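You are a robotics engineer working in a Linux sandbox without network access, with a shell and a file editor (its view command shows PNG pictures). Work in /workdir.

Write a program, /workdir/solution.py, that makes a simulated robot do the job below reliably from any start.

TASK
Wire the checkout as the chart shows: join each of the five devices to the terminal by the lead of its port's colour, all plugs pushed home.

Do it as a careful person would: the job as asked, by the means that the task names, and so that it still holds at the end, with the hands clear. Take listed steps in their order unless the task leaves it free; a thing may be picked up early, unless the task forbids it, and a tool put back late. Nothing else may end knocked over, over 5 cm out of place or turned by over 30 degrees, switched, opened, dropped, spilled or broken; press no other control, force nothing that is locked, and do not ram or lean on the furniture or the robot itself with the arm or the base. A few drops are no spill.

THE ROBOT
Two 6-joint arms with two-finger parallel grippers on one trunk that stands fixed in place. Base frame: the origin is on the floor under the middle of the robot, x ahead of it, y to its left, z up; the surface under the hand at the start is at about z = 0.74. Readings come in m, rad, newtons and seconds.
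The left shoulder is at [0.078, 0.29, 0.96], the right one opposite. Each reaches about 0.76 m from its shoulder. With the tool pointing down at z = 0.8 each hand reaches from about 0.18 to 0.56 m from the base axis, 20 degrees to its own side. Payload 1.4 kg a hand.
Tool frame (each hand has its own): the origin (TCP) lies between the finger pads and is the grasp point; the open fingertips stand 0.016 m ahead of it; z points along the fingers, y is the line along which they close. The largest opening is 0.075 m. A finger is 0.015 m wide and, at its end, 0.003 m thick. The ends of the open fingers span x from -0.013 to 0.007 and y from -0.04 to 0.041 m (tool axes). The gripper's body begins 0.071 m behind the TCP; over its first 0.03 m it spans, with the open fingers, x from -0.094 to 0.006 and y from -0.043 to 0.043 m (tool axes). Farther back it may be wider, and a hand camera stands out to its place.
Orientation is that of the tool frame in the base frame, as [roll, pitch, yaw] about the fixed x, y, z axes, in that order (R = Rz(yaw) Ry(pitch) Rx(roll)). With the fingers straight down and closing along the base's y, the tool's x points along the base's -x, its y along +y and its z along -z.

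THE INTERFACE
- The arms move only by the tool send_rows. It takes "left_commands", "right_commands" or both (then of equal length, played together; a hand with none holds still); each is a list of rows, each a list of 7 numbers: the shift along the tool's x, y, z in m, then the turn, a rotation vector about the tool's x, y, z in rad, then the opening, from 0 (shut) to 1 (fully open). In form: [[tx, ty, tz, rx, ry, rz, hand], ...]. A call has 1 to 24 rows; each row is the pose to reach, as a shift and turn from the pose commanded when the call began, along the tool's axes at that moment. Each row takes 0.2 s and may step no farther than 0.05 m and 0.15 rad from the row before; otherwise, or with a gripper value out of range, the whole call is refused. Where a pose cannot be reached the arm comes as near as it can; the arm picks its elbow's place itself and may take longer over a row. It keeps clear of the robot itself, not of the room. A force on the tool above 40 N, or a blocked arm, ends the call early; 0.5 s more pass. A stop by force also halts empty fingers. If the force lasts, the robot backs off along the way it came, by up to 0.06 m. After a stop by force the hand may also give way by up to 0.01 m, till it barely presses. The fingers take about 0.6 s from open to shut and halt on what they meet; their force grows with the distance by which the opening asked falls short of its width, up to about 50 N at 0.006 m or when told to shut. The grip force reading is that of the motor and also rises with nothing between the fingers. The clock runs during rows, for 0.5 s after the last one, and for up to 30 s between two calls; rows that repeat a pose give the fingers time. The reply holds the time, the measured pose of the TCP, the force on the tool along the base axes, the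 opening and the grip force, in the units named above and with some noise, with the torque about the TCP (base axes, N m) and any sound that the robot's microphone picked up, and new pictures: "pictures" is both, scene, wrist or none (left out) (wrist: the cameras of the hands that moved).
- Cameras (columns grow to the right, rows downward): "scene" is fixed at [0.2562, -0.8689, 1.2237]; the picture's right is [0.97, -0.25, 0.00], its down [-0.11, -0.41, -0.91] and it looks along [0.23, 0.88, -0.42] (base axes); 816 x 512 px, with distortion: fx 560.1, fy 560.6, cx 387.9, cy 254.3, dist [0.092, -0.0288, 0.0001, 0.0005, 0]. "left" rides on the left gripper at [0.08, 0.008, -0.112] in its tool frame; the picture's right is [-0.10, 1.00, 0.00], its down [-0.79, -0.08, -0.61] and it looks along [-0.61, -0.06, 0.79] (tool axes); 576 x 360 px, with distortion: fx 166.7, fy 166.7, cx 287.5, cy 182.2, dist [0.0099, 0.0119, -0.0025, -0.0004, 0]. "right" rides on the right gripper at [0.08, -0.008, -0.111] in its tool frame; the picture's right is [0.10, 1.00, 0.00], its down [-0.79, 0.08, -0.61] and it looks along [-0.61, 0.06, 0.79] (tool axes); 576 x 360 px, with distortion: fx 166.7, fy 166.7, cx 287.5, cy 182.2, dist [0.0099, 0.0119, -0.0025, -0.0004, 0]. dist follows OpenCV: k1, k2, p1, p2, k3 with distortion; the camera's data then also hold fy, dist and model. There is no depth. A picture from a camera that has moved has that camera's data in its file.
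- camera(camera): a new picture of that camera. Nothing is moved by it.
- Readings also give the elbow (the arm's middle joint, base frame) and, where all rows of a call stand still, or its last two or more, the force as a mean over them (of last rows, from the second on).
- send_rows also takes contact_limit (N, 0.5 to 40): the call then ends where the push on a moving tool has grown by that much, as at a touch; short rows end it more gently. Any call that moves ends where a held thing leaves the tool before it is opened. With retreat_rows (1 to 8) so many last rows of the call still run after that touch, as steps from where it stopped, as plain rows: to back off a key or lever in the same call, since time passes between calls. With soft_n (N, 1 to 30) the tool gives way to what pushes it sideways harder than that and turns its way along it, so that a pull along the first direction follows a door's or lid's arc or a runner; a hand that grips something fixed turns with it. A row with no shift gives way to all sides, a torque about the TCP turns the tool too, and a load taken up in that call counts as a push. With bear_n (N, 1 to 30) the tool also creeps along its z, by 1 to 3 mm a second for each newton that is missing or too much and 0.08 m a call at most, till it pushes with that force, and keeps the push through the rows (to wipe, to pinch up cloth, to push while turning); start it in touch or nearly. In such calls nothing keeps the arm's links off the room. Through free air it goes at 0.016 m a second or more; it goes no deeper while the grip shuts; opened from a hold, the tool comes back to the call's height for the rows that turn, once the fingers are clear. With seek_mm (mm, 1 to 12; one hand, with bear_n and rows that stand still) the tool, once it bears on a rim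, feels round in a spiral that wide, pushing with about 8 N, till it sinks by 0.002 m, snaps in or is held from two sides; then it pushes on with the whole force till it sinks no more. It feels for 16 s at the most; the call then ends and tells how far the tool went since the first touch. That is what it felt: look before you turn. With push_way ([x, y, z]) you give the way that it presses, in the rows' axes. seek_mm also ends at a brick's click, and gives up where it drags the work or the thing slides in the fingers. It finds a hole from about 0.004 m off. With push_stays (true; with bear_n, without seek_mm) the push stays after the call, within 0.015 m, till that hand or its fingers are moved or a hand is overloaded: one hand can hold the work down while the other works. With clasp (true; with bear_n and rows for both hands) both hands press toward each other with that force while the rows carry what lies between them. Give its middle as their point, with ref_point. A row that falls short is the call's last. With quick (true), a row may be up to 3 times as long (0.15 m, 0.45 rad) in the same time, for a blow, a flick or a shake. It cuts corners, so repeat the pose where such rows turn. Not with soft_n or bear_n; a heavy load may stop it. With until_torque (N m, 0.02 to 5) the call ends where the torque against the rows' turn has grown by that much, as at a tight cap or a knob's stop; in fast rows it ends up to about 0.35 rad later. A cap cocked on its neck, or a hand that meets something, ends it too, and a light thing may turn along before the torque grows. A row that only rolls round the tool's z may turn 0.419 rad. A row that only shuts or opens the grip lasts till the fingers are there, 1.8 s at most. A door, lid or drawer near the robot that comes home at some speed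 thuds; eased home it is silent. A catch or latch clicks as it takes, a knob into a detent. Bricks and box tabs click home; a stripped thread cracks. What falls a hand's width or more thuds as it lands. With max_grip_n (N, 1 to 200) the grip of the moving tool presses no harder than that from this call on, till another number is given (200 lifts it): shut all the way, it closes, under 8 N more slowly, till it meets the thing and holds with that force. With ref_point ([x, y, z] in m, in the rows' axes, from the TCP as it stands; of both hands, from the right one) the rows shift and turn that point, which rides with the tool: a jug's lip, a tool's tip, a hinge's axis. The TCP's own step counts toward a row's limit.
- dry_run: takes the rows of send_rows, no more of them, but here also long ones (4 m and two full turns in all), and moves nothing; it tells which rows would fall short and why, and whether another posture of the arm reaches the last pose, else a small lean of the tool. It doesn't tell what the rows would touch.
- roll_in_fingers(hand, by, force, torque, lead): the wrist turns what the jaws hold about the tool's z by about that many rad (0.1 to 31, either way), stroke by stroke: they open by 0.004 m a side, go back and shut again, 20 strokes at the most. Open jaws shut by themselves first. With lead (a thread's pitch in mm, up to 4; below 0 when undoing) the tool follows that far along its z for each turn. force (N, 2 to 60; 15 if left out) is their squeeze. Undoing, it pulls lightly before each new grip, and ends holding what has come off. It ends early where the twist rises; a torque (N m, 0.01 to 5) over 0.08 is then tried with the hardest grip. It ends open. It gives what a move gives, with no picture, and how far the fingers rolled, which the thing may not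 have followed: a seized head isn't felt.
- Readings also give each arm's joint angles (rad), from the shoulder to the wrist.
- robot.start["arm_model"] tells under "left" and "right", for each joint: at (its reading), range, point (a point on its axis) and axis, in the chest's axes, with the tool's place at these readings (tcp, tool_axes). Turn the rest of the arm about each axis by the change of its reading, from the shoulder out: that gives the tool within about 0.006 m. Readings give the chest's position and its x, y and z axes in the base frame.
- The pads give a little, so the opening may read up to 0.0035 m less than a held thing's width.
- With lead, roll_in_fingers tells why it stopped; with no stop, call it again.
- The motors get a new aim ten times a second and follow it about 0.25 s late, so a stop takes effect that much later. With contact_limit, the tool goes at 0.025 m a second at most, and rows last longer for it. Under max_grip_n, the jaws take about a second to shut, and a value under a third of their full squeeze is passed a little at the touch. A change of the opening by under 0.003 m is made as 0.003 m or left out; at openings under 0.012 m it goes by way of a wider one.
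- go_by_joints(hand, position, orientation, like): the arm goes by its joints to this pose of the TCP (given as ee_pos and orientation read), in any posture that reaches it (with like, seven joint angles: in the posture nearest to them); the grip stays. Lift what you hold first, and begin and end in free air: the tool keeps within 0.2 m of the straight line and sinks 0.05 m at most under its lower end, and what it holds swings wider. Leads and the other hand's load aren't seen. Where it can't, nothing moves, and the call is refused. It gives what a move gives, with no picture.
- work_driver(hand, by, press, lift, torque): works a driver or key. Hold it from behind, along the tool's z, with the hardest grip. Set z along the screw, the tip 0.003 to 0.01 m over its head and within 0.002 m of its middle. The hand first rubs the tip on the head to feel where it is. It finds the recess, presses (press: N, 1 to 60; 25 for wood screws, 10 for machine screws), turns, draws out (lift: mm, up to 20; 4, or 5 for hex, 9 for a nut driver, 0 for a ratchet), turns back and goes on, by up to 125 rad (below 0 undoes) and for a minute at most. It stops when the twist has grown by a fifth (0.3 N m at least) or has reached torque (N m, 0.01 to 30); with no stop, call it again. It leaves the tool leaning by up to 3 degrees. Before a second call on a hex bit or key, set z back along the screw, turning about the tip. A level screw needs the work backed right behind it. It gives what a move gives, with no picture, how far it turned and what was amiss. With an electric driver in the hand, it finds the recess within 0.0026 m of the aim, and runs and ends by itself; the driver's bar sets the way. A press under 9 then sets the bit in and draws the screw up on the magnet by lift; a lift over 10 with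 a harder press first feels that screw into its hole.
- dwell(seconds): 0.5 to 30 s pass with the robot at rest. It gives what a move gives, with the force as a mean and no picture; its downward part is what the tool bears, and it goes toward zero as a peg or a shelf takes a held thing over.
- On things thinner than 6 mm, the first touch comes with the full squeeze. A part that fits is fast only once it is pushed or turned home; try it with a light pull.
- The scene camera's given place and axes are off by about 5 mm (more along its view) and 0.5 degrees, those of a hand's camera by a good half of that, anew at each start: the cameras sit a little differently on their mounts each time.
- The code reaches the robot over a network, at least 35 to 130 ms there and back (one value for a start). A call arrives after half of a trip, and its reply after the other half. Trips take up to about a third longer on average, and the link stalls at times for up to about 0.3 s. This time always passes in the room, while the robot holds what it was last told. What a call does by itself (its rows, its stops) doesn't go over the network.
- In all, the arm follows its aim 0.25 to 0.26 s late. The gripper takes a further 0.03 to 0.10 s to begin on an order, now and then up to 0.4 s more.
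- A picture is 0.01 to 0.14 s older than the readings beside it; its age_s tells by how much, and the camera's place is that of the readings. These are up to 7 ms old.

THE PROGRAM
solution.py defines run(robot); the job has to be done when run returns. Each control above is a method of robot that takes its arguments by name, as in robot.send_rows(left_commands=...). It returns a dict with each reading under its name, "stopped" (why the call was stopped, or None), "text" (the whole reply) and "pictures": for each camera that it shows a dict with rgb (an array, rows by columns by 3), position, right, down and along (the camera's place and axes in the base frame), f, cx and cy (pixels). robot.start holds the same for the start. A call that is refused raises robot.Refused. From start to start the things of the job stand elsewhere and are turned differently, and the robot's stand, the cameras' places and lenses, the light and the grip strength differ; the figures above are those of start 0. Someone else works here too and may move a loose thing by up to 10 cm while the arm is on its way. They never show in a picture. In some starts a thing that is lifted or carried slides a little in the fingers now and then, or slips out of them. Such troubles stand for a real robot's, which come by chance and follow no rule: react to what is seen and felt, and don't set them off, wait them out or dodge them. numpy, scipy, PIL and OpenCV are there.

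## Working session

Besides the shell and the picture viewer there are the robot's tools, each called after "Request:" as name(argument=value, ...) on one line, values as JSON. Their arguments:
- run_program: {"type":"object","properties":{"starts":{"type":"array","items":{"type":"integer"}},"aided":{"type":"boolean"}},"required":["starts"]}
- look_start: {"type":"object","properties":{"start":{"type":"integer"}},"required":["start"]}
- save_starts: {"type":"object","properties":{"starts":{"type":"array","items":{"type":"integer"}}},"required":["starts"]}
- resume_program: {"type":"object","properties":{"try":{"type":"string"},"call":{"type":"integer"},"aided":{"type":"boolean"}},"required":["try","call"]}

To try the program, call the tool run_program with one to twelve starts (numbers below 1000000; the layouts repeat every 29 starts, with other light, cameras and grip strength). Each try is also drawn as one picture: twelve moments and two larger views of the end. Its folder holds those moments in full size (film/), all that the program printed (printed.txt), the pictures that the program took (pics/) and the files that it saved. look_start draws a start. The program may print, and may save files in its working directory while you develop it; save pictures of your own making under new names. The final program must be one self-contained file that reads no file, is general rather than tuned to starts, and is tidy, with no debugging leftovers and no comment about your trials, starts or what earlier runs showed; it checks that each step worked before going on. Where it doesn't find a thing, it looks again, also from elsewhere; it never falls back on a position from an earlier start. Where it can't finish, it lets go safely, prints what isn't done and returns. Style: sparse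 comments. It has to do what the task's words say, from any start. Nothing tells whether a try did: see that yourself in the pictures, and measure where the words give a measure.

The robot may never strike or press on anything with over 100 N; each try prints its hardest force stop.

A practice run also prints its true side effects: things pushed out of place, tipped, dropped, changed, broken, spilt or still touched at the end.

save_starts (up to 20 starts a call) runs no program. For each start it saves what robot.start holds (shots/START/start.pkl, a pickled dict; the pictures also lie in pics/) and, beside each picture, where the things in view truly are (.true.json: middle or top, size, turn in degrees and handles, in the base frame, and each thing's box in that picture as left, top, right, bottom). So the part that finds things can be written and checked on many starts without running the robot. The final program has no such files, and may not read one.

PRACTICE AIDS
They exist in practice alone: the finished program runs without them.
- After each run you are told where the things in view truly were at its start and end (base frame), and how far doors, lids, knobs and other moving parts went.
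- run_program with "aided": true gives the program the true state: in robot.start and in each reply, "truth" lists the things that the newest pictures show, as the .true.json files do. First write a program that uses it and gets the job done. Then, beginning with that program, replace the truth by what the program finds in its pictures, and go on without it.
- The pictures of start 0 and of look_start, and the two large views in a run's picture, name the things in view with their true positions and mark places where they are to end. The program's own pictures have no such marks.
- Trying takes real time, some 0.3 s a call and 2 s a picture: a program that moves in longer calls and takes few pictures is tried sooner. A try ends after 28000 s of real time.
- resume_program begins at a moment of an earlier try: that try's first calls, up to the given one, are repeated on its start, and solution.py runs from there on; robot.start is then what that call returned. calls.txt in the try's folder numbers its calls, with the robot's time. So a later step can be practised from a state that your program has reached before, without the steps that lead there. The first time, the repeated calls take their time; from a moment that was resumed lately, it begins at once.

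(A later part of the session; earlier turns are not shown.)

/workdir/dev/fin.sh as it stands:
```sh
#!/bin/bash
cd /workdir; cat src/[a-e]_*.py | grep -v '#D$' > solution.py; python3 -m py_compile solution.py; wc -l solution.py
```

```bash
cd /workdir; cat src/c_plug.py; cat src/z_dev.py; cat dev/m.py; cat dev/off.py; cat dev/ev.sh; cat dev/ed.py
```

```text
class Plug:
    """A plug's body: its middle, and axes that point to the tip, to its left and up."""

    def __init__(self, colour, middle, axes, score=0.0):
        self.colour, self.middle, self.axes, self.score = colour, middle, axes, score

    @property
    def yaw(self):
        return np.arctan2(self.axes[1, 0], self.axes[0, 0])

    @property
    def tip(self):
        return self.middle + self.axes[:, 0] * (BODY[0] + PIN[self.colour])


def box_corners(half):
    return np.array([[x, y, z] for x in (-1, 1) for y in (-1, 1) for z in (-1, 1)]) * half


def plug_shape(yaw, lean):
    """A lying plug as it shows on a millimetre map of the counter, for a line of sight with that lean."""
    shape = np.zeros((71, 71), np.uint8)
    boot = np.vstack([box_corners([0, half, half]) - [x, 0, 0] for x, half in ((0.015, 0.0042), (0.025, 0.0028))])
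    for part in (box_corners(BODY), boot, box_corners([0.005, 0.0018, 0.0018]) - [0.029, 0, 0]):
        part = part @ turn(yaw * UP).T
        flat = (part[:, :2] + part[:, 2:] * lean) * 1000 + 35
        cv2.fillConvexPoly(shape, cv2.convexHull(np.int32(flat * 16)), 255, cv2.LINE_AA, 4)
    return cv2.GaussianBlur(shape.astype(np.float32), (0, 0), 1.2)


def colour_mask(view, colour):
    """From 0 to 1: how surely each pixel belongs to a lead of that colour."""
    rgb = cv2.GaussianBlur(view.rgb, (0, 0), 0.6)
    return np.clip(tint(rgb, colour) / (rgb.max(2) + 25) / FULL_TINT[colour], 0, 1).astype(np.float32)


def find_plugs(view, row, colour):
    """The plugs of a colour that lie on the counter in a view, best first."""
    x, y = np.meshgrid(*(np.arange(-340, 341) * 0.001 + centre for centre in view.eye[:2]))
    ground = np.dstack([x, y, np.full(x.shape, LEVEL)])
    chart = view.sample(ground, colour_mask(view, colour))
    room = ndimage.gaussian_filter(ndimage.distance_transform_edt(chart > 0.5), 2)
    seated = [row.seat(port).middle for port in row.of_colour(colour) if port.filled]
    plugs = []
    for i, j in np.argwhere((room == ndimage.maximum_filter(room, 21)) & (room > 5) & (room < 18)):
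        point = ground[i, j]
        lean = (point - view.eye)[:2] / (view.eye[2] - LEVEL)
        if min(i, j, 680 - i, 680 - j) < 48 or np.linalg.norm(lean) > 1.6 or not view.sees(point):
            continue
        if row.covers(point) or any(
                np.linalg.norm(view.on_level(view.project(at), LEVEL)[0] - point) < 0.012 for at in seated):
            continue
        window = chart[i - 47:i + 48, j - 47:j + 48]
        score, (dj, di), yaw = max(
            (*cv2.minMaxLoc(cv2.matchTemplate(window, plug_shape(yaw, lean), cv2.TM_CCOEFF_NORMED))[1::2], yaw)
            for yaw in np.arange(-np.pi, np.pi, np.pi / 18))
        plug = Plug(colour, ground[i + di - 12, j + dj - 12], turn(yaw * UP), score)
        if score > 0.6:
            plug = fit_plug(view, row, plug, LYING)
            plug.score *= score
            if plug.score > 0.38 and view.sees(plug.middle + box_corners(BODY) @ plug.axes.T).all():
                plugs.append(plug)
    plugs.sort(key=lambda plug: -plug.score)
    return [plug for i, plug in enumerate(plugs)
            if all(np.linalg.norm(plug.middle - other.middle) > 0.015 for other in plugs[:i])]


def outline_misses(view, row, plug, smooth, reach):
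    """Points of the body's outline, their outward directions in the picture, and where the edge is found."""
    corners = plug.middle + box_corners(BODY - ROUNDING) @ plug.axes.T
    pixels = view.project(corners)
    hull = cv2.convexHull(pixels.astype(np.float32), returnPoints=False)[:, 0]
    points, normals = [], []
    for a, b in zip(hull, np.roll(hull, -1)):
        edge = pixels[b] - pixels[a]
        count = int(np.linalg.norm(edge) / 1.2)
        for share in (np.arange(count) + 0.5) / max(count, 1):
            points.append(corners[a] + share * (corners[b] - corners[a]))
            normals.append(np.array([edge[1], -edge[0]]) / np.linalg.norm(edge))
    points, normals = np.array(points), np.array(normals)
    slope = (view.project(points[:, None] + 1e-5 * np.eye(3)) - view.project(points)[:, None]) / 1e-5
    slope = np.einsum("nij,nj->ni", slope, normals)
    steps = np.arange(-reach - 1.5, reach + 1.6, 0.25)
    offsets = ROUNDING * np.linalg.norm(slope, axis=1)[:, None] + steps
    at = (view.project(points)[:, None] + offsets[..., None] * normals[:, None]).astype(np.float32)
    across, middle = cv2.remap(smooth, at[..., 0], at[..., 1], cv2.INTER_CUBIC), len(steps) // 2
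    inside = across[:, middle - 12:middle - 7].mean(1)
    contrast = inside - across[:, middle + 8:middle + 13].mean(1)
    if plug.colour != "white":
        contrast -= 0.8 * contrast.mean(1, keepdims=True)
    contrast /= np.linalg.norm(contrast, axis=1, keepdims=True) + 1e-6
    fall = -ndimage.gaussian_filter1d(np.einsum("nij,nj->ni", across, contrast), 2.5, order=1)
    top = fall[:, 6:-6].argmax(1) + 6
    before, height, after = (fall[np.arange(len(top)), top + k] for k in (-1, 0, 1))
    miss = steps[top] + 0.125 * (before - after) / np.minimum(before - 2 * height + after, -1e-6)
    clear = ~row.on_plate(view, at[:, middle], plug.colour)
    sharp = np.clip(height / max(np.percentile(height, 50), 1.0), 0, 1) * (height >= np.maximum(before, after))
    sharp *= tint(inside, plug.colour) > 0.2 * FULL_TINT[plug.colour] * (inside.max(1) + 25)
    return points[clear], slope[clear], miss[clear], (sharp * (sharp > 0.3))[clear]


def fit_plug(view, row, plug, spread):
    """Fit the body's outline. Spread says how far it may shift and turn in its own axes; the score is the share met."""
    smooth = cv2.GaussianBlur(view.rgb, (0, 0), 0.5)
    fitted, change = plug, np.zeros(6)
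    for reach in (4, 3, 2, 1.5, 1.5):
        points, slope, miss, sharp = outline_misses(view, row, fitted, smooth, reach)
        J = np.c_[slope @ plug.axes, np.cross(points - fitted.middle, slope) @ plug.axes]
        step = np.zeros(6)
        for _ in range(3):
            weight = (sharp / 0.5) ** 2 / (1 + ((miss - J @ step) / (0.3 * reach)) ** 2)
            step = np.linalg.solve((J.T * weight) @ J + np.diag(spread ** -2), J.T @ (weight * miss) - change / spread ** 2)
        change += step
        fitted = Plug(plug.colour, plug.middle + plug.axes @ change[:3], plug.axes @ turn(change[3:]),
                      np.sum((sharp > 0) & (np.abs(miss - J @ step) < 0.8)) / max(len(miss), 20))
    return fitted


def best_fit(view, row, plug, spread, shifts):
    return max((fit_plug(view, row, Plug(plug.colour, plug.middle + plug.axes @ shift, plug.axes), spread)
                for shift in shifts), key=lambda fitted: fitted.score)


class Counter:
    """What was last seen in front of the row: the loose plugs, and a map of the leads and the free room."""

    def __init__(self, row):
        self.row = row
        self.plugs = {colour: [] for colour in COLOURS}
        places = np.arange(row.places.min() - 0.25, row.places.max() + 0.25, CELL)
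        self.spots = np.dstack(np.meshgrid(places, np.arange(0, 0.33, CELL)))
        self.owner = np.full(self.spots.shape[:2], "", object)
        self.hints = dict.fromkeys(COLOURS, np.array([row.places.mean(), 0.12]))

    def missing(self, colour):
        return len(self.row.free(colour)) - len(self.plugs[colour])

    def update(self, view):
        reach = 1.3 * (view.eye[2] - TABLE)
        points = self.row.point(self.spots[..., :1], self.spots[..., 1:], TABLE + 0.003)
        seen = view.sees(points) & (np.linalg.norm((points - view.eye)[..., :2], axis=-1) < reach)
        rgb = view.sample(points, cv2.GaussianBlur(view.rgb, (0, 0), 1.0)) / COUNTER_RGB
        bare = (rgb.mean(-1) > 0.45) & (rgb[..., 1] > 0.87 * rgb.max(-1)) & (rgb.min(-1) > 0.85 * rgb.max(-1))
        self.owner[seen] = np.where(bare, "free", "other")[seen]
        for colour in COLOURS:
            self.owner[seen & (view.sample(points, colour_mask(view, colour)) > 0.4)] = colour
            found = find_plugs(view, self.row, colour)
            old = [plug for plug in self.plugs[colour]
                   if all(np.linalg.norm(plug.middle - new.middle) > 0.02 for new in found)
                   and (np.linalg.norm((plug.middle - view.eye)[:2]) > 0.75 * reach
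                        or not view.sees(plug.middle + 1.5 * box_corners(BODY)).all())]
            self.plugs[colour] = (found + old)[:len(self.row.free(colour))]

    def forget(self, colour, hint):
        """The lead has been moved, to about there."""
        self.plugs[colour].clear()
        self.owner[self.owner == colour] = "free"
        self.hints[colour] = hint

    def whereabouts(self, colour):
        cells = self.spots[(self.owner == colour) & (self.spots[..., 1] > 0.04)]
        spot = np.median(cells, 0) if len(cells) > 25 else self.hints[colour]
        return np.array([spot[0], np.clip(spot[1], 0.08, 0.19)])

    def strands(self, colour):
        """Spots and yaws where the bare cable lies in the open, the best ones to pinch first."""
        row, own, room = self.row, self.owner == colour, self.room(colour)
        cells, found = self.spots[own], []
        plugs = [row.spot(plug.middle) for plug in self.plugs[colour]]
        seats = [[row.place(port), 0] for port in row.of_colour(colour) if port.filled]
        for spot, free in zip(cells[::2], room[own][::2]):
            near = cells[np.linalg.norm(cells - spot, axis=1) < 0.014]
            if len(near) < 5 or spot[1] < 0.05 or free < 0.012:
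                continue
            (across, along), axes = np.linalg.eigh(np.cov(near.T))
            to_plug = min((np.linalg.norm(spot - plug) for plug in plugs), default=0.1)
            to_seat = min((np.linalg.norm(spot - seat) for seat in seats), default=0.2)
            if across < 0.3 * along and to_plug > 0.03 and to_seat > 0.09:
                cost = to_plug - to_seat - 3 * min(free, 0.03) - spot[1]
                found.append((cost, near.mean(0), row.yaw + np.arctan2(axes[0, 1], -axes[1, 1])))
        return [strand[1:] for strand in sorted(found, key=lambda strand: strand[0])]

    def room(self, colour):
        """For each cell, how far it is from anything but bare counter and the lead of that colour."""
        own = ndimage.binary_dilation(self.owner == colour, iterations=2)
        return CELL * ndimage.distance_transform_edt(own | (self.owner == "free"))

    def cover(self, colour, spots):
        """Below 1 where the lead of that colour will lie once it is wired."""
        first, last = map(self.row.place, self.row.of_colour(colour))
        size = [(last - first) / 2 + 0.045, 0.18 - 0.2 * (last - first)]
        return np.linalg.norm((spots - [(first + last) / 2, 0]) / size, 3, axis=-1)




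import pickle, time, traceback
np.set_printoptions(precision=4, suppress=True, linewidth=170)
LOG = []; EV = []
NOTES = open('notes.txt', 'w')
def say(*a): print(*a, file=NOTES, flush=True)
class Rec:
    def __init__(s, robot):
        s.robot = robot; s.Refused = robot.Refused; s.start = robot.start; LOG.append(robot.start); s.n = 0; s.last = robot.start; s.truth = robot.start.get('truth', [])
    def send_rows(s, **k):
        r = s.robot.send_rows(**k); s.n += 1; r['call'] = s.n; r['args'] = k; LOG.append(r); s.last = r
        if r.get('truth') and r.get('pictures'): s.truth = r['truth']
        if s.n > 1500: raise RuntimeError('cap')
        if r['stopped']: say(s.n, '  STOPPED', r['stopped'][:70])
        if 'out of reach' in r['text']: say(s.n, '  STOPPED short', r['text'].partition('can: ')[2][:90].split('\n')[0])
        if 'heard' in r['text']: say(s.n, '  ', heard(r))
        return r
    def camera(s, **k):
        s.n += 1; r = s.robot.camera(**k); LOG.append(dict(call=s.n)); return r
def mm(x): return np.round(np.array(x) * 1000, 1)
def heard(r): return [l for l in r['text'].split('\n') if 'heard' in l]
def note(tag, *a):
    n = REC.n
    if tag == 'look':
        v = a[0]; v.call = n; v.keep = np.clip(v.rgb * 0.7 + 0.5, 0, 255).astype(np.uint8); REC.last['pictures'][v.arm.name]['rgb'] = None; v.reply = {k: x for k, x in REC.last.items() if k != 'pictures'}; v.command = v.arm.command
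        say(n, 'look', v.arm.name, len(v.marks), mm(v.slack))
    elif tag == 'plugs':
        j = a[0]; say(n, 'plugs', ' '.join(c[0] + ':' + ','.join('(%.0f %.0f %.0f)' % (*j.row.spot(p.middle) * 1000, np.degrees(wrap(p.yaw - j.row.yaw))) for p in ps) for c, ps in j.counter.plugs.items()))
    elif tag == 'low': say(n, 'low', a[0].middle, round(np.degrees(a[0].yaw), 1), round(a[0].score, 2))
    elif tag == 'shut': say(n, 'shut', mm(a[0].pose()[0] - a[1]), a[0].opening, 'lift', a[2])
    elif tag in ('shift', 'wire'):
        j, p, g, t = a; say(n, '====', tag, p.colour, mm(j.row.spot(p.middle)), round(np.degrees(wrap(p.yaw - j.row.yaw))), g.arm.name, g.tilt, 'f'*round(g.flip/3)+'r'*round(abs(g.roll)*4), '->', (mm(t[:2]), round(np.degrees(t[2] - j.row.yaw))) if tag == 'shift' else mm(j.row.place(t)), 't', REC.last['t'])
    elif tag == 'seat':
        j, port, p = a; s = j.row.seat(port); say(n, 'seat', port.colour, mm(j.row.place(port)), mm((p.middle - s.middle) @ s.axes), round(p.score, 2))
    elif tag in ('hold', 'check', 'slid'):
        h, p = a; o = h.plug(); P, R = h.arm.pose()
        T = [t for t in REC.last.get('truth', []) if t['name'] == h.colour + ' plug']
        if T: tag += ' true %d' % (min(T, key=lambda t: np.linalg.norm(t['centre'] - p.middle))['tilt'] - 90)
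        say(n, tag, 'moved', mm((p.middle - o.middle) @ o.axes), np.degrees(o.axes.T @ turn_between(o.axes, p.axes)).round(1), 'tip', mm((p.tip - o.tip) @ o.axes), 'score %.2f' % p.score, 'from tcp', mm((p.middle - P) @ p.axes), 'pitch %.1f' % np.degrees(p.axes[2, 0]))
    elif tag in ('step', 'lean', 'end'):
        j, h, port = a[:3]; e = np.degrees(turn_between(turn(j.row.yaw * UP), h.plug().axes)).round(1); pl = h.plug()
        T = [t for t in REC.last.get('truth', []) if t['name'] == port.colour + ' plug']
        t = min(T, key=lambda t: np.linalg.norm(t['centre'] - pl.middle)) if T else None
        EV.append((n, tag, port.colour, j.row.place(port), h.arm.name, j.offset(h, port), pl.middle, pl.axes, t, a[3:], 'snap' in h.arm.heard))
        say(n, ' ', tag, mm(j.offset(h, port)), e, *a[3:], *((mm(t['centre']), t['yaw'], t['tilt']) if t else ()))
    else: say(n, tag, *a)
def save(job):
    for a in job.arms: a.robot = None
    for v in job.row.views: v.rgb = v.__dict__.pop('keep', np.zeros((360, 576, 3), np.uint8))
    def plain(o): return {k: x for k, x in o.__dict__.items() if k not in ('arm', 'marks', 'robot')}
    for r in LOG[1:]:
        for k, p in r.get('pictures', {}).items(): p['rgb'] = None
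    pickle.dump(dict(log=LOG, ev=EV, arms=[plain(a) for a in job.arms], row=(job.row.yaw, job.row.distance, job.row.places), ports=[plain(p) for p in job.row.ports],
        views=[dict(plain(v), side=v.arm.name, marks=[(job.row.ports.index(m[0]), *m[1:]) for m in v.marks]) for v in job.row.views]), open('log.pkl', 'wb'))
def run(robot):
    global REC
    REC = Rec(robot); job = Job(REC)
    try: main(job)
    except Exception as e: say(traceback.format_exc()); print('CRASH', repr(e)[:100])
    print('cpu', time.process_time(), 'FILLED', sum(p.filled for p in job.row.ports), job.failures); save(job)
def main(job):
    job.work()
    job.finish()
import sys,pickle,time,glob
for f in ('a_arm','b_view','c_plug','d_job','e_plan'): exec(open(f'src/{f}.py').read())
np.set_printoptions(precision=4,suppress=True,linewidth=170)
class Rb:
    def __init__(s,st): s.start=st
def resid(row):
    o={0.0:[],LABEL:[]}
    for v in row.views:
        for i,h,px,sp in v.marks: o[h].append(px-v.project(row.middle(i)+h*UP))
    return {k:(len(x),np.median(np.abs(x),0)*1.48,np.std(x,0)) for k,x in o.items() if x}
def replay(d):
    L=pickle.load(open(d+'/log.pkl','rb')); rb=Rb(L[0])
    A=[Arm(rb,'left'),Arm(rb,'right')]; row=Row(A); n={'left':0,'right':0}
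    for r in L[2:]:
        for a in A: a.read(r)
        for a in A:
            if a.name in r.get('pictures',{}):
                v=View(a,r['pictures'][a.name]); v.reply=r
                if not row.ports: row.begin(v); continue
                n[a.name]+=1
                if row.register(v,n[a.name]<5) and n[a.name]<12: row.discover(v)
    print(row.prune(),resid(row)); row.adjust(); row.truth=L[0].get('truth')
    return row

def load(d):
    D=pickle.load(open(d+'/log.pkl','rb')); rb=Rb(D['log'][0]); A=[Arm(rb,'left'),Arm(rb,'right')]
    for a,x in zip(A,D['arms']): a.__dict__.update(x)
    row=Row(A); row.yaw,row.distance,row.places=D['row']
    for x in D['ports']: p=Port(''); p.__dict__.update(x); row.ports.append(p)
    for x in D['views']:
        v=View.__new__(View); v.__dict__.update(x); v.arm=A[x['side']=='right']; v.rgb=v.rgb.astype(np.float32)/(0.7 if v.rgb.dtype==np.uint8 else 1); v.marks=[(row.ports[m[0]],*m[1:]) for m in x['marks']]; row.views.append(v)
    row.complete=True; row.log=D['log']; row.by={getattr(v,'call',0):v for v in row.views}
    return row
def top(v,row,s0=-0.5,s1=0.45,d1=0.33,z=TABLE+0.008,cell=0.001):
    s,d=np.meshgrid(np.arange(s1,s0,-cell),np.arange(-0.04,d1,cell))
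    P=row.point(s[...,None],d[...,None],z); im=v.sample(P)*np.where(v.sees(P),1,0.4)[...,None]
    return np.clip(im[...,::-1]*1.2,0,255).astype(np.uint8).copy(), (lambda p:(int((s1-row.spot(p)[0])/cell),int((row.spot(p)[1]+0.04)/cell)))

def rebalance(v,row):
    v.balance(row.point(v.eye @ row.along + np.linspace(-0.25, 0.25, 40)[:, None, None], np.linspace(0.01, 0.2, 20)[:, None], TABLE))

def note(*a): pass
def jobof(d):
    row=load('runs/'+d); job=Job.__new__(Job); Job.__init__(job,Rb(row.log[0])); job.arms,job.row=row.arms,row; job.active=row.arms[0]
    for p in row.ports: p.filled=False
    job.counter=Counter(row); return job,row
def gs(g): return '%s%.2f/%d%s%s'%(g.arm.name[0],g.tilt,g.back*1000,'f'*bool(g.flip),' r%.2f'%g.roll if g.roll else '')
#!/bin/bash
# events of a run: ev.sh run [from] [to]
f=runs/$1/notes.txt; [ -f $f ] || f=runs/$1/printed.txt
grep -E "====|  end|TROUBLE|slid|pop|STOPPED" $f | grep -v "^ " | awk -v a=${2:-0} -v b=${3:-99999} '$1>=a && $1<=b' | sed -E 's/array//; s/stopped in row//; s/the commanded pos.*//; s/ t [0-9.]+$//; s/ +/ /g; s/\.[0-9]?([] ,])/\1/g; s/\[ /[/g; s/==== //' | cut -c1-110
def sub(f,a,b):
    s=open(f).read(); assert s.count(a)==1,(f,a,s.count(a)); open(f,'w').write(s.replace(a,b))
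def cut(f,a,b,new):
    s=open(f).read(); i=s.index(a); j=s.index(b,i) if b else len(s); open(f,'w').write(s[:i]+new+s[j:])
A='src/a_arm.py'; B='src/b_view.py'; C='src/c_plug.py'; D='src/d_job.py'; E='src/e_plan.py'; Z='src/z_dev.py'
```

```bash
cd /workdir; cat src/b_view.py
```

```text
def tint(rgb, colour):
    """How strongly white-balanced pixels show a colour; about 0 on the table and on dark things."""
    r, g, b = rgb[..., 0], rgb[..., 1], rgb[..., 2]
    if colour == "red":
        return np.minimum(r - 1.1 * g, r - 2.4 * g + 1.3 * b)
    if colour == "green":
        return g - 1.12 * np.maximum(1.1 * r, b)
    if colour == "blue":
        return b - 1.1 * np.maximum(r, g)
    if colour == "yellow":
        return np.minimum(np.minimum(r, g) - 1.3 * b, 4 * (g - 0.63 * r))
    return np.minimum(3 * (r - 0.83 * g), 3 * np.minimum(g, b) - 2 * r)


def colour_of(patch):
    rgb = patch.mean((0, 1))
    strength = [tint(rgb, colour) / (rgb.max() + 10) for colour in COLOURS[:4]]
    return COLOURS[int(np.argmax(strength))] if max(strength) > 0.12 else "white"


def peak(score):
    """Row, column and value of a map's inner maximum, to a fraction of a cell."""
    i, j = np.unravel_index(score.argmax(), score.shape)
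    if not (0 < i < score.shape[0] - 1 and 0 < j < score.shape[1] - 1):
        return 0, 0, 0
    di, dj = (0.5 * (a - c) / (a - 2 * b + c - 1e-12) for a, b, c in (score[i - 1:i + 2, j], score[i, j - 1:j + 2]))
    return i + di, j + dj, score[i, j]


class View:
    """A wrist picture, with the arm's state at that time and the landmarks measured in it."""

    def __init__(self, arm, picture):
        self.arm, self.q, self.terms, self.opening = arm, arm.q, arm.terms, arm.opening
        self.focal = np.array([picture["f"], picture.get("fy", picture["f"])])
        self.centre = np.array([picture["cx"], picture["cy"]])
        self.dist = np.array(picture.get("dist", np.zeros(5)), float)
        self.rgb = np.asarray(picture["rgb"], np.float32)
        self.slack = np.zeros(6)
        self.marks = []
        self.place()

    def place(self):
        angles = self.q + self.terms @ self.arm.errors[:18] + self.slack
        self.tcp, self.tool, self.axes, self.pivots = self.arm.chain(angles)
        self.eye, self.R = self.arm.camera(angles)

    def project(self, points):
        x = (points - self.eye) @ self.R
        a, b = (np.clip(x[..., i] / np.maximum(x[..., 2], 1e-3), -4, 4) for i in (0, 1))
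        k1, k2, p1, p2, k3 = self.dist
        r2 = a * a + b * b
        near = np.minimum(r2, 4.5)
        gain = 1 + near * (k1 + near * (k2 + near * k3))
        return self.centre + self.focal * np.stack([a * gain + 2 * p1 * a * b + p2 * (r2 + 2 * a * a),
                                                    b * gain + p1 * (r2 + 2 * b * b) + 2 * p2 * a * b], -1)

    def rays(self, pixels):
        flat = ((np.reshape(pixels, (-1, 1, 2)) - self.centre) / self.focal).astype(float)
        flat = cv2.undistortPoints(flat, np.eye(3), self.dist)[:, 0]
        return np.c_[flat, np.ones(len(flat))] @ self.R.T

    def on_level(self, pixels, z):
        rays = self.rays(pixels)
        return self.eye + rays * ((z - self.eye[2]) / np.minimum(rays[:, 2:], -1e-3))

    def sees(self, points):
        """Whether points are in the picture and clear of the gripper."""
        pixels = self.project(points)
        inside = np.all((pixels > 2) & (pixels < np.array(self.rgb.shape[1::-1]) - 3), -1)
        across, below = np.moveaxis(pixels - self.project(self.tcp + 0.016 * self.tool[:, 2]), -1, 0)
        across = across + 0.1 * self.arm.side * below
        hidden = (below > -8) & (np.abs(across) < 8 + 600 * self.opening + np.minimum(0.75 * below, 75))
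        return inside & ~hidden

    def sample(self, points, image=None):
        pixels = self.project(points).astype(np.float32)
        return cv2.remap(self.rgb if image is None else image, pixels[..., 0], pixels[..., 1],
                         cv2.INTER_LINEAR, borderMode=cv2.BORDER_REPLICATE)

    def balance(self, counter):
        """Give the counter, seen at these points, its usual colour, also where it is burnt out."""
        colours = self.sample(counter)[self.sees(counter)]
        colours = colours[colours.max(1) < 248]
        if len(colours) > 60:
            hues = colours / (colours.sum(1, keepdims=True) + 1)
            likeness = (np.abs(hues[:, None] - hues[::5]).max(2) < 0.012) & (hues[::5, 1] > hues[::5, 0])
            colours = colours[likeness[:, likeness.sum(0).argmax()]]
        if len(colours) > 60:
            self.arm.cast = np.median(colours, 0)
        self.rgb[ndimage.grey_opening(self.rgb[..., 1], 41) > 248] = self.arm.cast
        self.rgb *= (COUNTER_RGB / self.arm.cast).astype(np.float32)

    def upright(self, middle, along, width, height, cell=0.0005):
        """Points of an upright patch, given its half sizes."""
        y, z = (np.arange(-round(half / cell), round(half / cell) + 1) * cell for half in (width, height))
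        return middle + y[None, :, None] * along + z[:, None, None] * UP

    def grain(self, point, along):
        """The size of a pixel on an upright face at a point, sideways and upward."""
        here, *others = self.project(point + 0.001 * np.array([0 * UP, along, UP]))
        return 0.001 * np.linalg.norm(np.linalg.pinv((others - here).T), axis=1)

    def patches(self):
        """Coloured patches of a plate's size with a dull middle, as (colour, pixel, point at the ports' height)."""
        found = []
        for colour in COLOURS[:4]:
            strength = tint(self.rgb, colour)
            mask = ndimage.gaussian_filter(strength / (self.rgb.max(2) + 15), 0.7) > 0.11
            for outline in cv2.findContours(mask.astype(np.uint8), cv2.RETR_EXTERNAL, cv2.CHAIN_APPROX_NONE)[0]:
                m = cv2.moments(outline)
                if m["m00"] < 20 or m["m00"] < 0.82 * cv2.contourArea(cv2.convexHull(outline)):
                    continue
                pixel = np.array([m["m10"], m["m01"]]) / m["m00"]
                point = self.on_level(pixel, PORT_Z)[0]
                area = 4 * np.prod(PLATE / self.grain(point, self.tool[:, 1]))
                x, y, w, h = cv2.boundingRect(outline)
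                middle = cv2.getRectSubPix(strength, (1, 1), tuple(pixel))[0, 0]
                dull = middle < 0.8 * np.percentile(strength[y:y + h, x:x + w], 90)
                if dull and 0.25 < m["m00"] / area < 1.8 and np.linalg.norm(point - self.eye) < 0.7:
                    found.append((colour, pixel, point))
        return found

    def plate(self, middle, along, colour, reach):
        """Fit a blurred plate with its hole near a point. Gives its middle and the share of the patch explained."""
        points = self.upright(middle, along, 0.017 + reach, 0.014 + reach)
        patch = self.sample(points)
        if colour != "white":
            patch = patch - 0.8 * patch.mean(2, keepdims=True)
        y, z = np.meshgrid(np.arange(-34, 35) * 0.0005, np.arange(-28, 29) * 0.0005)
        blur = 1.27 * self.grain(middle, along)

        def box(half):
            return np.prod([special.erf((x + h) / s) - special.erf((x - h) / s)
                            for x, h, s in zip((y, z), half, blur)], 0) / 4

        basis, mix = np.linalg.qr(np.stack([np.ones_like(y), box(PLATE), box(HOLE[colour])], -1).reshape(-1, 3))
        basis = basis.T.reshape(3, *y.shape).astype(np.float32)
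        parts = np.array([[cv2.matchTemplate(channel, shape, cv2.TM_CCORR) for channel in cv2.split(patch)]
                          for shape in basis])
        total = cv2.matchTemplate((patch ** 2).sum(2), np.ones(y.shape, np.float32), cv2.TM_CCORR)
        i, j, score = peak((parts[1:] ** 2).sum((0, 1)) / (total - (parts[0] ** 2).sum(0) + 1e4))
        _, plate, hole = np.linalg.solve(mix, parts[:, :, int(i + 0.5), int(j + 0.5)])
        if plate @ hole > 0 or colour == "white" and plate.sum() < 0:
            score = 0
        return middle + (j * 0.0005 - reach) * along + (i * 0.0005 - reach) * UP, score

    def label(self, middle, along, reach=0.0):
        return self.sample(self.upright(middle, along, 0.016 + reach, 0.008 + reach)).mean(2)


class Port:
    def __init__(self, colour):
        self.colour = colour
        self.label, self.label_grain = None, np.inf
        self.seen, self.pushes, self.filled = 0, 0, False


class Row:
    """The ports. Their line and places are fitted together with the errors of both arms."""

    def __init__(self, arms):
        self.arms, self.ports, self.views = arms, [], []
        self.yaw, self.distance, self.places = 0.0, 0.5, np.zeros(0)
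        self.complete = False

    @property
    def inward(self):
        return heading(self.yaw)

    @property
    def along(self):
        return heading(self.yaw + np.pi / 2)

    def point(self, place, depth, z):
        return place * self.along + (self.distance - depth) * self.inward + z * UP

    def spot(self, point):
        """A point's place along the row and its depth in front of the ports."""
        return np.stack([point @ self.along, self.distance - point @ self.inward], -1)

    def covers(self, points):
        """Whether points lie behind the line of the ports, where the devices stand."""
        place, depth = np.moveaxis(self.spot(points), -1, 0)
        return (depth < 0.001) & (place > self.places.min() - 0.07) & (place < self.places.max() + 0.08)

    def place(self, port):
        return self.places[self.ports.index(port)]

    def middle(self, port):
        return self.point(self.place(port), 0, PORT_Z)

    def of_colour(self, colour):
        return sorted((port for port in self.ports if port.colour == colour), key=self.place)

    def free(self, colour):
        return [port for port in self.of_colour(colour) if not port.filled]

    def seat(self, port):
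        """The plug as it sits in a port when it is home."""
        return Plug(port.colour, self.middle(port) - BODY[0] * self.inward, turn(self.yaw * UP))

    def on_plate(self, view, pixels, colour):
        """Whether pixels look at a plate of that colour, or nearly."""
        rays = view.rays(pixels)
        hits = view.eye + rays * self.spot(view.eye)[1] / np.maximum(rays @ self.inward, 1e-3)[:, None]
        aside = np.min([np.abs(hits @ self.along - self.place(port)) for port in self.of_colour(colour)], 0)
        return (aside < PLATE[0] + 0.002) & (np.abs(hits[:, 2] - PORT_Z) < PLATE[1] + 0.003)

    def begin(self, view):
        """Start the row from the longest line of coloured patches in a view."""
        patches = view.patches()
        points = np.array([patch[2] for patch in patches])
        lines = [np.abs((points - a) @ np.cross(b - a, UP)) < 0.005 * np.linalg.norm(b - a)
                 for a in points for b in points if np.linalg.norm(b - a) > 0.06]
        best = np.flatnonzero(max(lines, key=np.sum, default=[]))
        if len(best) < 4:
            return False
        normal = np.linalg.svd(points[best, :2] - points[best, :2].mean(0))[2][1]
        self.yaw = np.arctan2(*(normal * np.sign(normal @ (points[best[0]] - view.eye)[:2]))[::-1])
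        self.distance = np.mean(points[best] @ self.inward)
        self.ports, self.places = [Port(patches[i][0]) for i in best], points[best] @ self.along
        self.views, view.marks = [view], [(port, 0.0, patches[i][1], 1.0) for port, i in zip(self.ports, best)]
        return True

    def discover(self, view):
        """Add the plates on the row's line that are not known yet."""
        for place in view.eye @ self.along + np.arange(-0.3, 0.3, 0.01):
            point = self.point(place, 0, PORT_Z)
            patch = view.upright(0 * UP, self.along, 0.008, 0.008, 0.004)
            if (np.any(np.abs(self.places - place) < 0.026) or not view.sees(point + 1.8 * patch).all()
                    or view.grain(point, self.along).max() > 0.0028):
                continue
            colour = colour_of(view.sample(point + patch))
            middle, score = view.plate(point, self.along, colour, 0.007)
            if (score > GOOD_PLATE[colour == "white"] and abs(middle[2] - PORT_Z) < 0.004
                    and colour == colour_of(view.sample(middle + patch))):
                self.ports.append(Port(colour))
                self.places = np.r_[self.places, middle @ self.along]
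                view.marks.append((self.ports[-1], 0.0, view.project(middle), 0.5))

    def prune(self):
        """Keep the two best attested ports of each colour."""
        keep = [port for colour in COLOURS for port in sorted(self.of_colour(colour), key=lambda p: -p.seen)[:2]
                if port.seen > 1]
        self.places, self.ports = np.array([self.place(port) for port in keep]), keep
        for view in self.views:
            view.marks = [mark for mark in view.marks if mark[0] in keep and mark[3] < 1]
        self.complete = len(keep) == 2 * len(COLOURS)

    def match_roughly(self, view):
        """Pair patches with ports by the shift in the picture on which most of them agree."""
        pairs = [(port, pixel, pixel - view.project(self.middle(port)))
                 for colour, pixel, _ in view.patches() for port in self.of_colour(colour)]
        pairs = [pair for pair in pairs if np.linalg.norm(pair[2]) < 50]
        groups = [[other for other in pairs if np.linalg.norm(other[2] - pair[2])
                   < 3 + 0.2 * np.linalg.norm(other[1] - pair[1])] for pair in pairs]
        best = max(groups, key=lambda g: len({p[0] for p in g}) - 0.02 * np.linalg.norm(g[0][2]), default=[])
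        view.marks = [(port, 0.0, pixel, 1.0) for port, pixel, _ in best] if len(best) >= 3 else []

    def measure(self, view, reach):
        """Measure the free plates and the labels above all plates."""
        marks = []
        corners = np.array([y * self.along + z * UP for y in (-0.016, 0.016) for z in (-0.009, 0.009)])
        for port in self.ports:
            middle = self.middle(port)
            grain = view.grain(middle, self.along).max()
            if grain > 0.0036:
                continue
            above, clear = middle + LABEL * UP, view.sees(middle + LABEL * UP + corners).all()
            if port.label is not None and clear and grain < 0.0028:
                z, y, score = peak(cv2.matchTemplate(view.label(above, self.along, reach), port.label,
                                                     cv2.TM_CCOEFF_NORMED))
                if score > 0.72:
                    found = above + (y * 0.0005 - reach) * self.along + (z * 0.0005 - reach) * UP
                    marks.append((port, LABEL, view.project(found), 0.3))
            if not port.filled and view.sees(middle + corners).all():
                found, score = view.plate(middle, self.along, port.colour, reach)
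                if score > GOOD_PLATE[port.colour == "white"]:
                    port.seen += 1
                    marks.append((port, 0.0, view.project(found), 0.25 if score > 0.9 else 0.4))
                    if clear and grain < 0.9 * port.label_grain and np.linalg.norm(found - middle) < 0.001:
                        port.label, port.label_grain = view.label(found + LABEL * UP, self.along), grain
        view.marks = marks + [old for old in view.marks if old[3] >= 1 and all(old[0] is not new[0] for new in marks)]

    def register(self, view, rough=False):
        """Take a view into the fit. Tells whether it showed enough landmarks."""
        for old in self.views if self.complete else ():
            old.rgb = None
        self.views.append(view)
        if rough:
            self.match_roughly(view)
            self.adjust(8)
        for reach in (0.007, 0.003):
            self.measure(view, reach)
            if len(view.marks) < 3 and reach > 0.005:
                self.measure(view, 2 * reach)
            self.adjust(3 if rough else 1)
        view.arm.slack = view.slack
        view.balance(self.point(view.eye @ self.along + np.linspace(-0.25, 0.25, 40)[:, None, None],
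                                np.linspace(0.01, 0.2, 20)[:, None], TABLE))
        return len({mark[0] for mark in view.marks}) >= 3

    def adjust(self, rounds=2):
        """Robust Gauss-Newton steps; each view has some slack of its own in the joints."""
        for _ in range(rounds):
            values = np.r_[self.arms[0].errors, self.arms[1].errors, self.yaw, self.distance, self.places]
            prior = np.r_[ARM_SPREAD, ARM_SPREAD, np.ones(len(values) - 48)] ** -2
            H = np.diag(prior)
            g = prior * np.r_[np.tile(ARM_MEAN, 2) - values[:48], np.zeros(len(values) - 48)]
            slacks = []
            for view in self.views:
                if not view.marks:
                    continue
                J, S, miss = self.linearise(view, len(values))
                own = SLACK ** -2
                inverse = np.linalg.inv(S.T @ S + np.diag(own))
                free, coupled = inverse @ (S.T @ miss - own * view.slack), inverse @ S.T @ J
                H += J.T @ (J - S @ coupled)
                g += J.T @ (miss - S @ free)
                slacks.append((view, free, coupled))
            step = np.linalg.solve(H, g)
            values += step
            self.arms[0].errors, self.arms[1].errors = values[:24], values[24:48]
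            self.yaw, self.distance, self.places = values[48], values[49], values[50:]
            for view, free, coupled in slacks:
                view.slack = view.slack + free - coupled @ step
            for view in self.views:
                view.place()

    def linearise(self, view, size):
        """A view's weighted misses and their slopes by the shared values and by its slack."""
        ports, height, pixels, spread = map(np.array, zip(*view.marks))
        index = np.array([self.ports.index(port) for port in ports])
        points = self.point(self.places[index, None], 0, PORT_Z + height[:, None])
        at = view.project(points)
        slope = (view.project(points[:, None] + 1e-5 * np.eye(3)) - at[:, None]).transpose(0, 2, 1) / 1e-5
        weight = 1 / np.hypot(spread, 0.4 * np.linalg.norm(pixels - at, axis=1))
        moves = np.zeros((len(index), size, 3))
        joints = -np.cross(view.axes, points[:, None] - view.pivots)
        first = 24 * self.arms.index(view.arm)
        moves[:, first:first + 18] = view.terms.T @ joints
        moves[:, first + 18:first + 21] = -np.cross(view.R.T, (points - view.eye)[:, None])
        moves[:, first + 21:first + 24] = -view.R.T
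        moves[:, 48], moves[:, 49] = np.cross(UP, points), self.inward
        moves[np.arange(len(index)), 50 + index] = self.along
        slope = slope * weight[:, None, None]
        return ((slope @ moves.transpose(0, 2, 1)).reshape(-1, size),
                (slope @ joints.transpose(0, 2, 1)).reshape(-1, 6), ((pixels - at) * weight[:, None]).ravel())
```

```bash
cd /workdir; dev/fin.sh; grep -n "note(\|traceback" solution.py | head
```

```text
1600 solution.py
```

Request:
run_program(starts=[26,27,28])

```text
start 26: the program ran to its end; ended at 776 s after 660 calls; force stops 0; side effects: none; picture: runs/035_start26/film.png
truly, at the start (base frame, m): blue lead middle [0.43, 0.132, 0.743]; blue plug middle [0.475, 0.18, 0.748], turned -99.0 degrees; blue plug middle [0.459, 0.073, 0.748], turned -99.0 degrees; red lead middle [0.412, -0.031, 0.743]; red plug middle [0.436, 0.029, 0.748], turned -79.0 degrees; red plug middle [0.457, -0.077, 0.748], turned -79.0 degrees; green lead middle [0.458, 0.337, 0.743]; green plug middle [0.489, 0.392, 0.748], turned -86.0 degrees; green plug middle [0.496, 0.285, 0.748], turned -86.0 degrees; yellow lead middle [0.412, -0.323, 0.743]; yellow plug middle [0.467, -0.292, 0.748], turned -118.0 degrees; yellow plug middle [0.417, -0.387, 0.748], turned -118.0 degrees; white lead middle [0.329, -0.116, 0.743]; white plug middle [0.343, -0.053, 0.748], turned -68.0 degrees; white plug middle [0.384, -0.153, 0.748], turned -68.0 degrees
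truly, at the end (base frame, m): blue lead middle [0.464, 0.14, 0.766]; blue plug middle [0.511, 0.245, 0.774], turned -90.0 degrees; blue plug middle [0.511, 0.036, 0.774], turned -90.0 degrees; red lead middle [0.474, 0.105, 0.761]; red plug middle [0.509, 0.143, 0.774], turned -90.0 degrees; red plug middle [0.509, 0.072, 0.774], turned -90.0 degrees; green lead middle [0.471, -0.089, 0.761]; green plug middle [0.509, -0.036, 0.774], turned -90.0 degrees; green plug middle [0.509, -0.145, 0.774], turned -90.0 degrees; yellow lead middle [0.461, -0.113, 0.766]; yellow plug middle [0.509, 0.0, 0.774], turned -90.0 degrees; yellow plug middle [0.509, -0.225, 0.774], turned -90.0 degrees; white lead middle [0.461, -0.189, 0.767]; white plug middle [0.511, -0.072, 0.774], turned -90.0 degrees; white plug middle [0.511, -0.305, 0.774], turned -90.0 degrees; orange t-shirt middle [0.461, -0.558, 0.766], its own corners (two of the hem, then the upper outer ends) [[0.468, -0.54, 0.741], [0.41, -0.574, 0.741], [0.374, -0.596, 0.745], [0.534, -0.492, 0.741]], the middle of its top edge [0.346, -0.558, 0.741], 24% lying open
All ten plugs are home.

start 27: the program ran to its end; ended at 698 s after 593 calls; force stops 0; side effects: none; picture: runs/035_start27/film.png
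truly, at the start (base frame, m): blue lead middle [0.436, 0.143, 0.743]; blue plug middle [0.474, 0.196, 0.748], turned -91.0 degrees; blue plug middle [0.472, 0.088, 0.748], turned -91.0 degrees; red lead middle [0.381, -0.021, 0.743]; red plug middle [0.416, 0.033, 0.748], turned -91.0 degrees; red plug middle [0.415, -0.075, 0.748], turned -90.0 degrees; green lead middle [0.327, 0.198, 0.743]; green plug middle [0.374, 0.241, 0.748], turned -105.0 degrees; green plug middle [0.347, 0.136, 0.748], turned -105.0 degrees; yellow lead middle [0.42, -0.343, 0.743]; yellow plug middle [0.478, -0.314, 0.748], turned -121.0 degrees; yellow plug middle [0.422, -0.407, 0.748], turned -121.0 degrees; white lead middle [0.436, -0.185, 0.743]; white plug middle [0.46, -0.125, 0.748], turned -76.0 degrees; white plug middle [0.485, -0.23, 0.748], turned -76.0 degrees
truly, at the end (base frame, m): blue lead middle [0.464, 0.14, 0.766]; blue plug middle [0.511, 0.245, 0.774], turned -90.0 degrees; blue plug middle [0.511, 0.036, 0.774], turned -90.0 degrees; red lead middle [0.474, 0.105, 0.761]; red plug middle [0.509, 0.143, 0.774], turned -90.0 degrees; red plug middle [0.509, 0.072, 0.774], turned -90.0 degrees; green lead middle [0.471, -0.089, 0.76]; green plug middle [0.509, -0.036, 0.774], turned -90.0 degrees; green plug middle [0.509, -0.145, 0.774], turned -90.0 degrees; yellow lead middle [0.461, -0.113, 0.765]; yellow plug middle [0.509, 0.0, 0.774], turned -90.0 degrees; yellow plug middle [0.509, -0.225, 0.774], turned -90.0 degrees; white lead middle [0.461, -0.189, 0.767]; white plug middle [0.511, -0.072, 0.774], turned -90.0 degrees; white plug middle [0.511, -0.305, 0.774], turned -91.0 degrees; orange t-shirt middle [0.461, -0.558, 0.766], its own corners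 (two of the hem, then the upper outer ends) [[0.468, -0.54, 0.741], [0.41, -0.574, 0.741], [0.374, -0.596, 0.745], [0.534, -0.492, 0.741]], the middle of its top edge [0.346, -0.558, 0.741], 24% lying open
All ten plugs are home.

start 28: the program ran to its end; ended at 766 s after 599 calls; force stops 0; side effects: none; picture: runs/035_start28/film.png
truly, at the start (base frame, m): blue lead middle [0.394, 0.216, 0.743]; blue plug middle [0.411, 0.279, 0.748], turned -71.0 degrees; blue plug middle [0.447, 0.177, 0.748], turned -70.0 degrees; red lead middle [0.418, 0.077, 0.743]; red plug middle [0.456, 0.129, 0.748], turned -93.0 degrees; red plug middle [0.45, 0.021, 0.748], turned -93.0 degrees; green lead middle [0.31, 0.346, 0.743]; green plug middle [0.369, 0.37, 0.748], turned -126.0 degrees; green plug middle [0.305, 0.282, 0.748], turned -126.0 degrees; yellow lead middle [0.387, -0.246, 0.743]; yellow plug middle [0.418, -0.19, 0.748], turned -86.0 degrees; yellow plug middle [0.425, -0.298, 0.748], turned -86.0 degrees; white lead middle [0.365, -0.079, 0.743]; white plug middle [0.401, -0.026, 0.748], turned -89.0 degrees; white plug middle [0.403, -0.134, 0.748], turned -89.0 degrees
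truly, at the end (base frame, m): blue lead middle [0.463, 0.241, 0.764]; blue plug middle [0.511, 0.345, 0.774], turned -90.0 degrees; blue plug middle [0.511, 0.136, 0.774], turned -90.0 degrees; red lead middle [0.473, 0.206, 0.764]; red plug middle [0.509, 0.243, 0.774], turned -90.0 degrees; red plug middle [0.509, 0.172, 0.774], turned -90.0 degrees; green lead middle [0.471, 0.011, 0.761]; green plug middle [0.509, 0.064, 0.774], turned -90.0 degrees; green plug middle [0.509, -0.045, 0.774], turned -90.0 degrees; yellow lead middle [0.462, -0.013, 0.766]; yellow plug middle [0.509, 0.1, 0.774], turned -89.0 degrees; yellow plug middle [0.509, -0.125, 0.774], turned -91.0 degrees; white lead middle [0.461, -0.089, 0.767]; white plug middle [0.511, 0.028, 0.774], turned -89.0 degrees; white plug middle [0.511, -0.205, 0.774], turned -91.0 degrees; orange t-shirt middle [0.461, -0.458, 0.766], its own corners (two of the hem, then the upper outer ends) [[0.469, -0.44, 0.741], [0.41, -0.474, 0.741], [0.374, -0.496, 0.745], [0.534, -0.392, 0.741]], the middle of its top edge [0.346, -0.458, 0.741], 24% lying open
All ten plugs are home.
```

```bash
cd /workdir; cp -r src src_035; cp solution.py tmp/solution_035.py; ls shots/7 shots/7/pics shots/24/pics; cat dev/u2.py; cat dev/u1.py; cat dev/v1.py
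```

```text
shots/24/pics:
000_left.json
000_left.png
000_left.true.json
000_right.json
000_right.png
000_right.true.json
000_scene.json
000_scene.png
000_scene.true.json

shots/7:
pics
start.pkl

shots/7/pics:
000_left.json
000_left.png
000_left.true.json
000_right.json
000_right.png
000_right.true.json
000_scene.json
000_scene.png
000_scene.true.json
exec(open('dev/off.py').read())
for d in ('033_start7','033_start24'):
    job,row=jobof(d); arm=job.arms[0]; print(d,'errors',np.degrees(arm.errors[:6]).round(1))
    for port in sorted(row.ports,key=row.place): print('  ',port.colour,round(row.place(port),3),[gs(g) for g in job.pluggers(port)])
    port=row.of_colour('blue')[1]
    for tilt,back in ((0.6,0),(0.45,.006),(0.36,0.01),(0.28,0.014),(0.22,0.018),(0.16,0.018)):
        g=Grip(arm,tilt,back); print('    ',tilt,[round(arm.ease(*g.pose(row.point(row.place(port),BODY[0]+o,PORT_Z),row.yaw))/20*1000,1) for o in (0,0.014,0.024,0.034,0.044)])
exec(open('dev/off.py').read())
for d in ('033_start7','033_start24'):
    row=load('runs/'+d); print(d,np.degrees(row.yaw),row.distance,np.sort(row.places))
    print(' shoulders',[row.spot(a.shoulder) for a in row.arms],'corner',row.spot(TRUNK_CORNER), row.arms[0].limits.T, row.arms[0].pivots, row.arms[0].tcp)
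    for t in row.log[0]['truth']:
        if 'plug' in t['name']: print('  ',t['name'],row.spot(np.array(t['centre'])),t['yaw']+45)
exec(open('dev/off.py').read())
row=load(sys.argv[1]); ims=[]
for p in row.ports: p.filled=False
for c in map(int,sys.argv[2:]):
    v=row.by[c]; im,f=top(v,row); t=time.time()
    for col in COLOURS:
        for p in find_plugs(v,row,col):
            cv2.arrowedLine(im,f(p.middle),f(p.tip),(255,0,255),1); cv2.putText(im,'%.2f'%p.score,f(p.middle-0.02*row.along),0,0.4,(255,255,255))
    print(time.time()-t); cv2.putText(im,str(c),(5,15),0,0.5,(0,255,255)); ims.append(im)
if len(ims)%2: ims.append(ims[0]*0)
cv2.imwrite('tmp/a.png',np.vstack([np.hstack(ims[i:i+2]) for i in range(0,len(ims),2)]))
```

Request:
look_start(start=24)

```text
t: 0.0
left_ee_pos: [0.2582, 0.345, 0.9952]
left_orientation: [3.135, -0.001, 3.13]
left_force: [0.3, -0.6, 0.0]
left_wrist_torque: [0.0, 0.02, -0.05]
left_opening: 0.0749
left_gripper_force: 0.0
left_joint angles: [-0.178, -0.098, 0.0, 1.857, 1.381, 1.578, -0.19]
left_elbow: [0.055, 0.2989, 1.2231]
right_ee_pos: [0.3918, -0.3023, 0.8849]
right_orientation: [-3.14, -0.017, -3.14]
right_force: [-0.2, -0.5, -0.6]
right_wrist_torque: [0.01, 0.01, -0.01]
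right_opening: 0.0749
right_gripper_force: 0.1
right_joint angles: [-0.005, 0.464, 0.0, 1.635, 1.059, 1.573, -0.007]
right_elbow: [0.1981, -0.301, 1.196]
chest position: [0.0002, 0.0001, 0.9599]
chest axes: [[1.0, 0.0, 0.0], [0.0, 1.0, 0.0], [0.0, 0.0, 1.0]]
pictures: runs/036_start24/pics/000_scene.png, runs/036_start24/pics/000_right.png, runs/036_start24/pics/000_left.png
```

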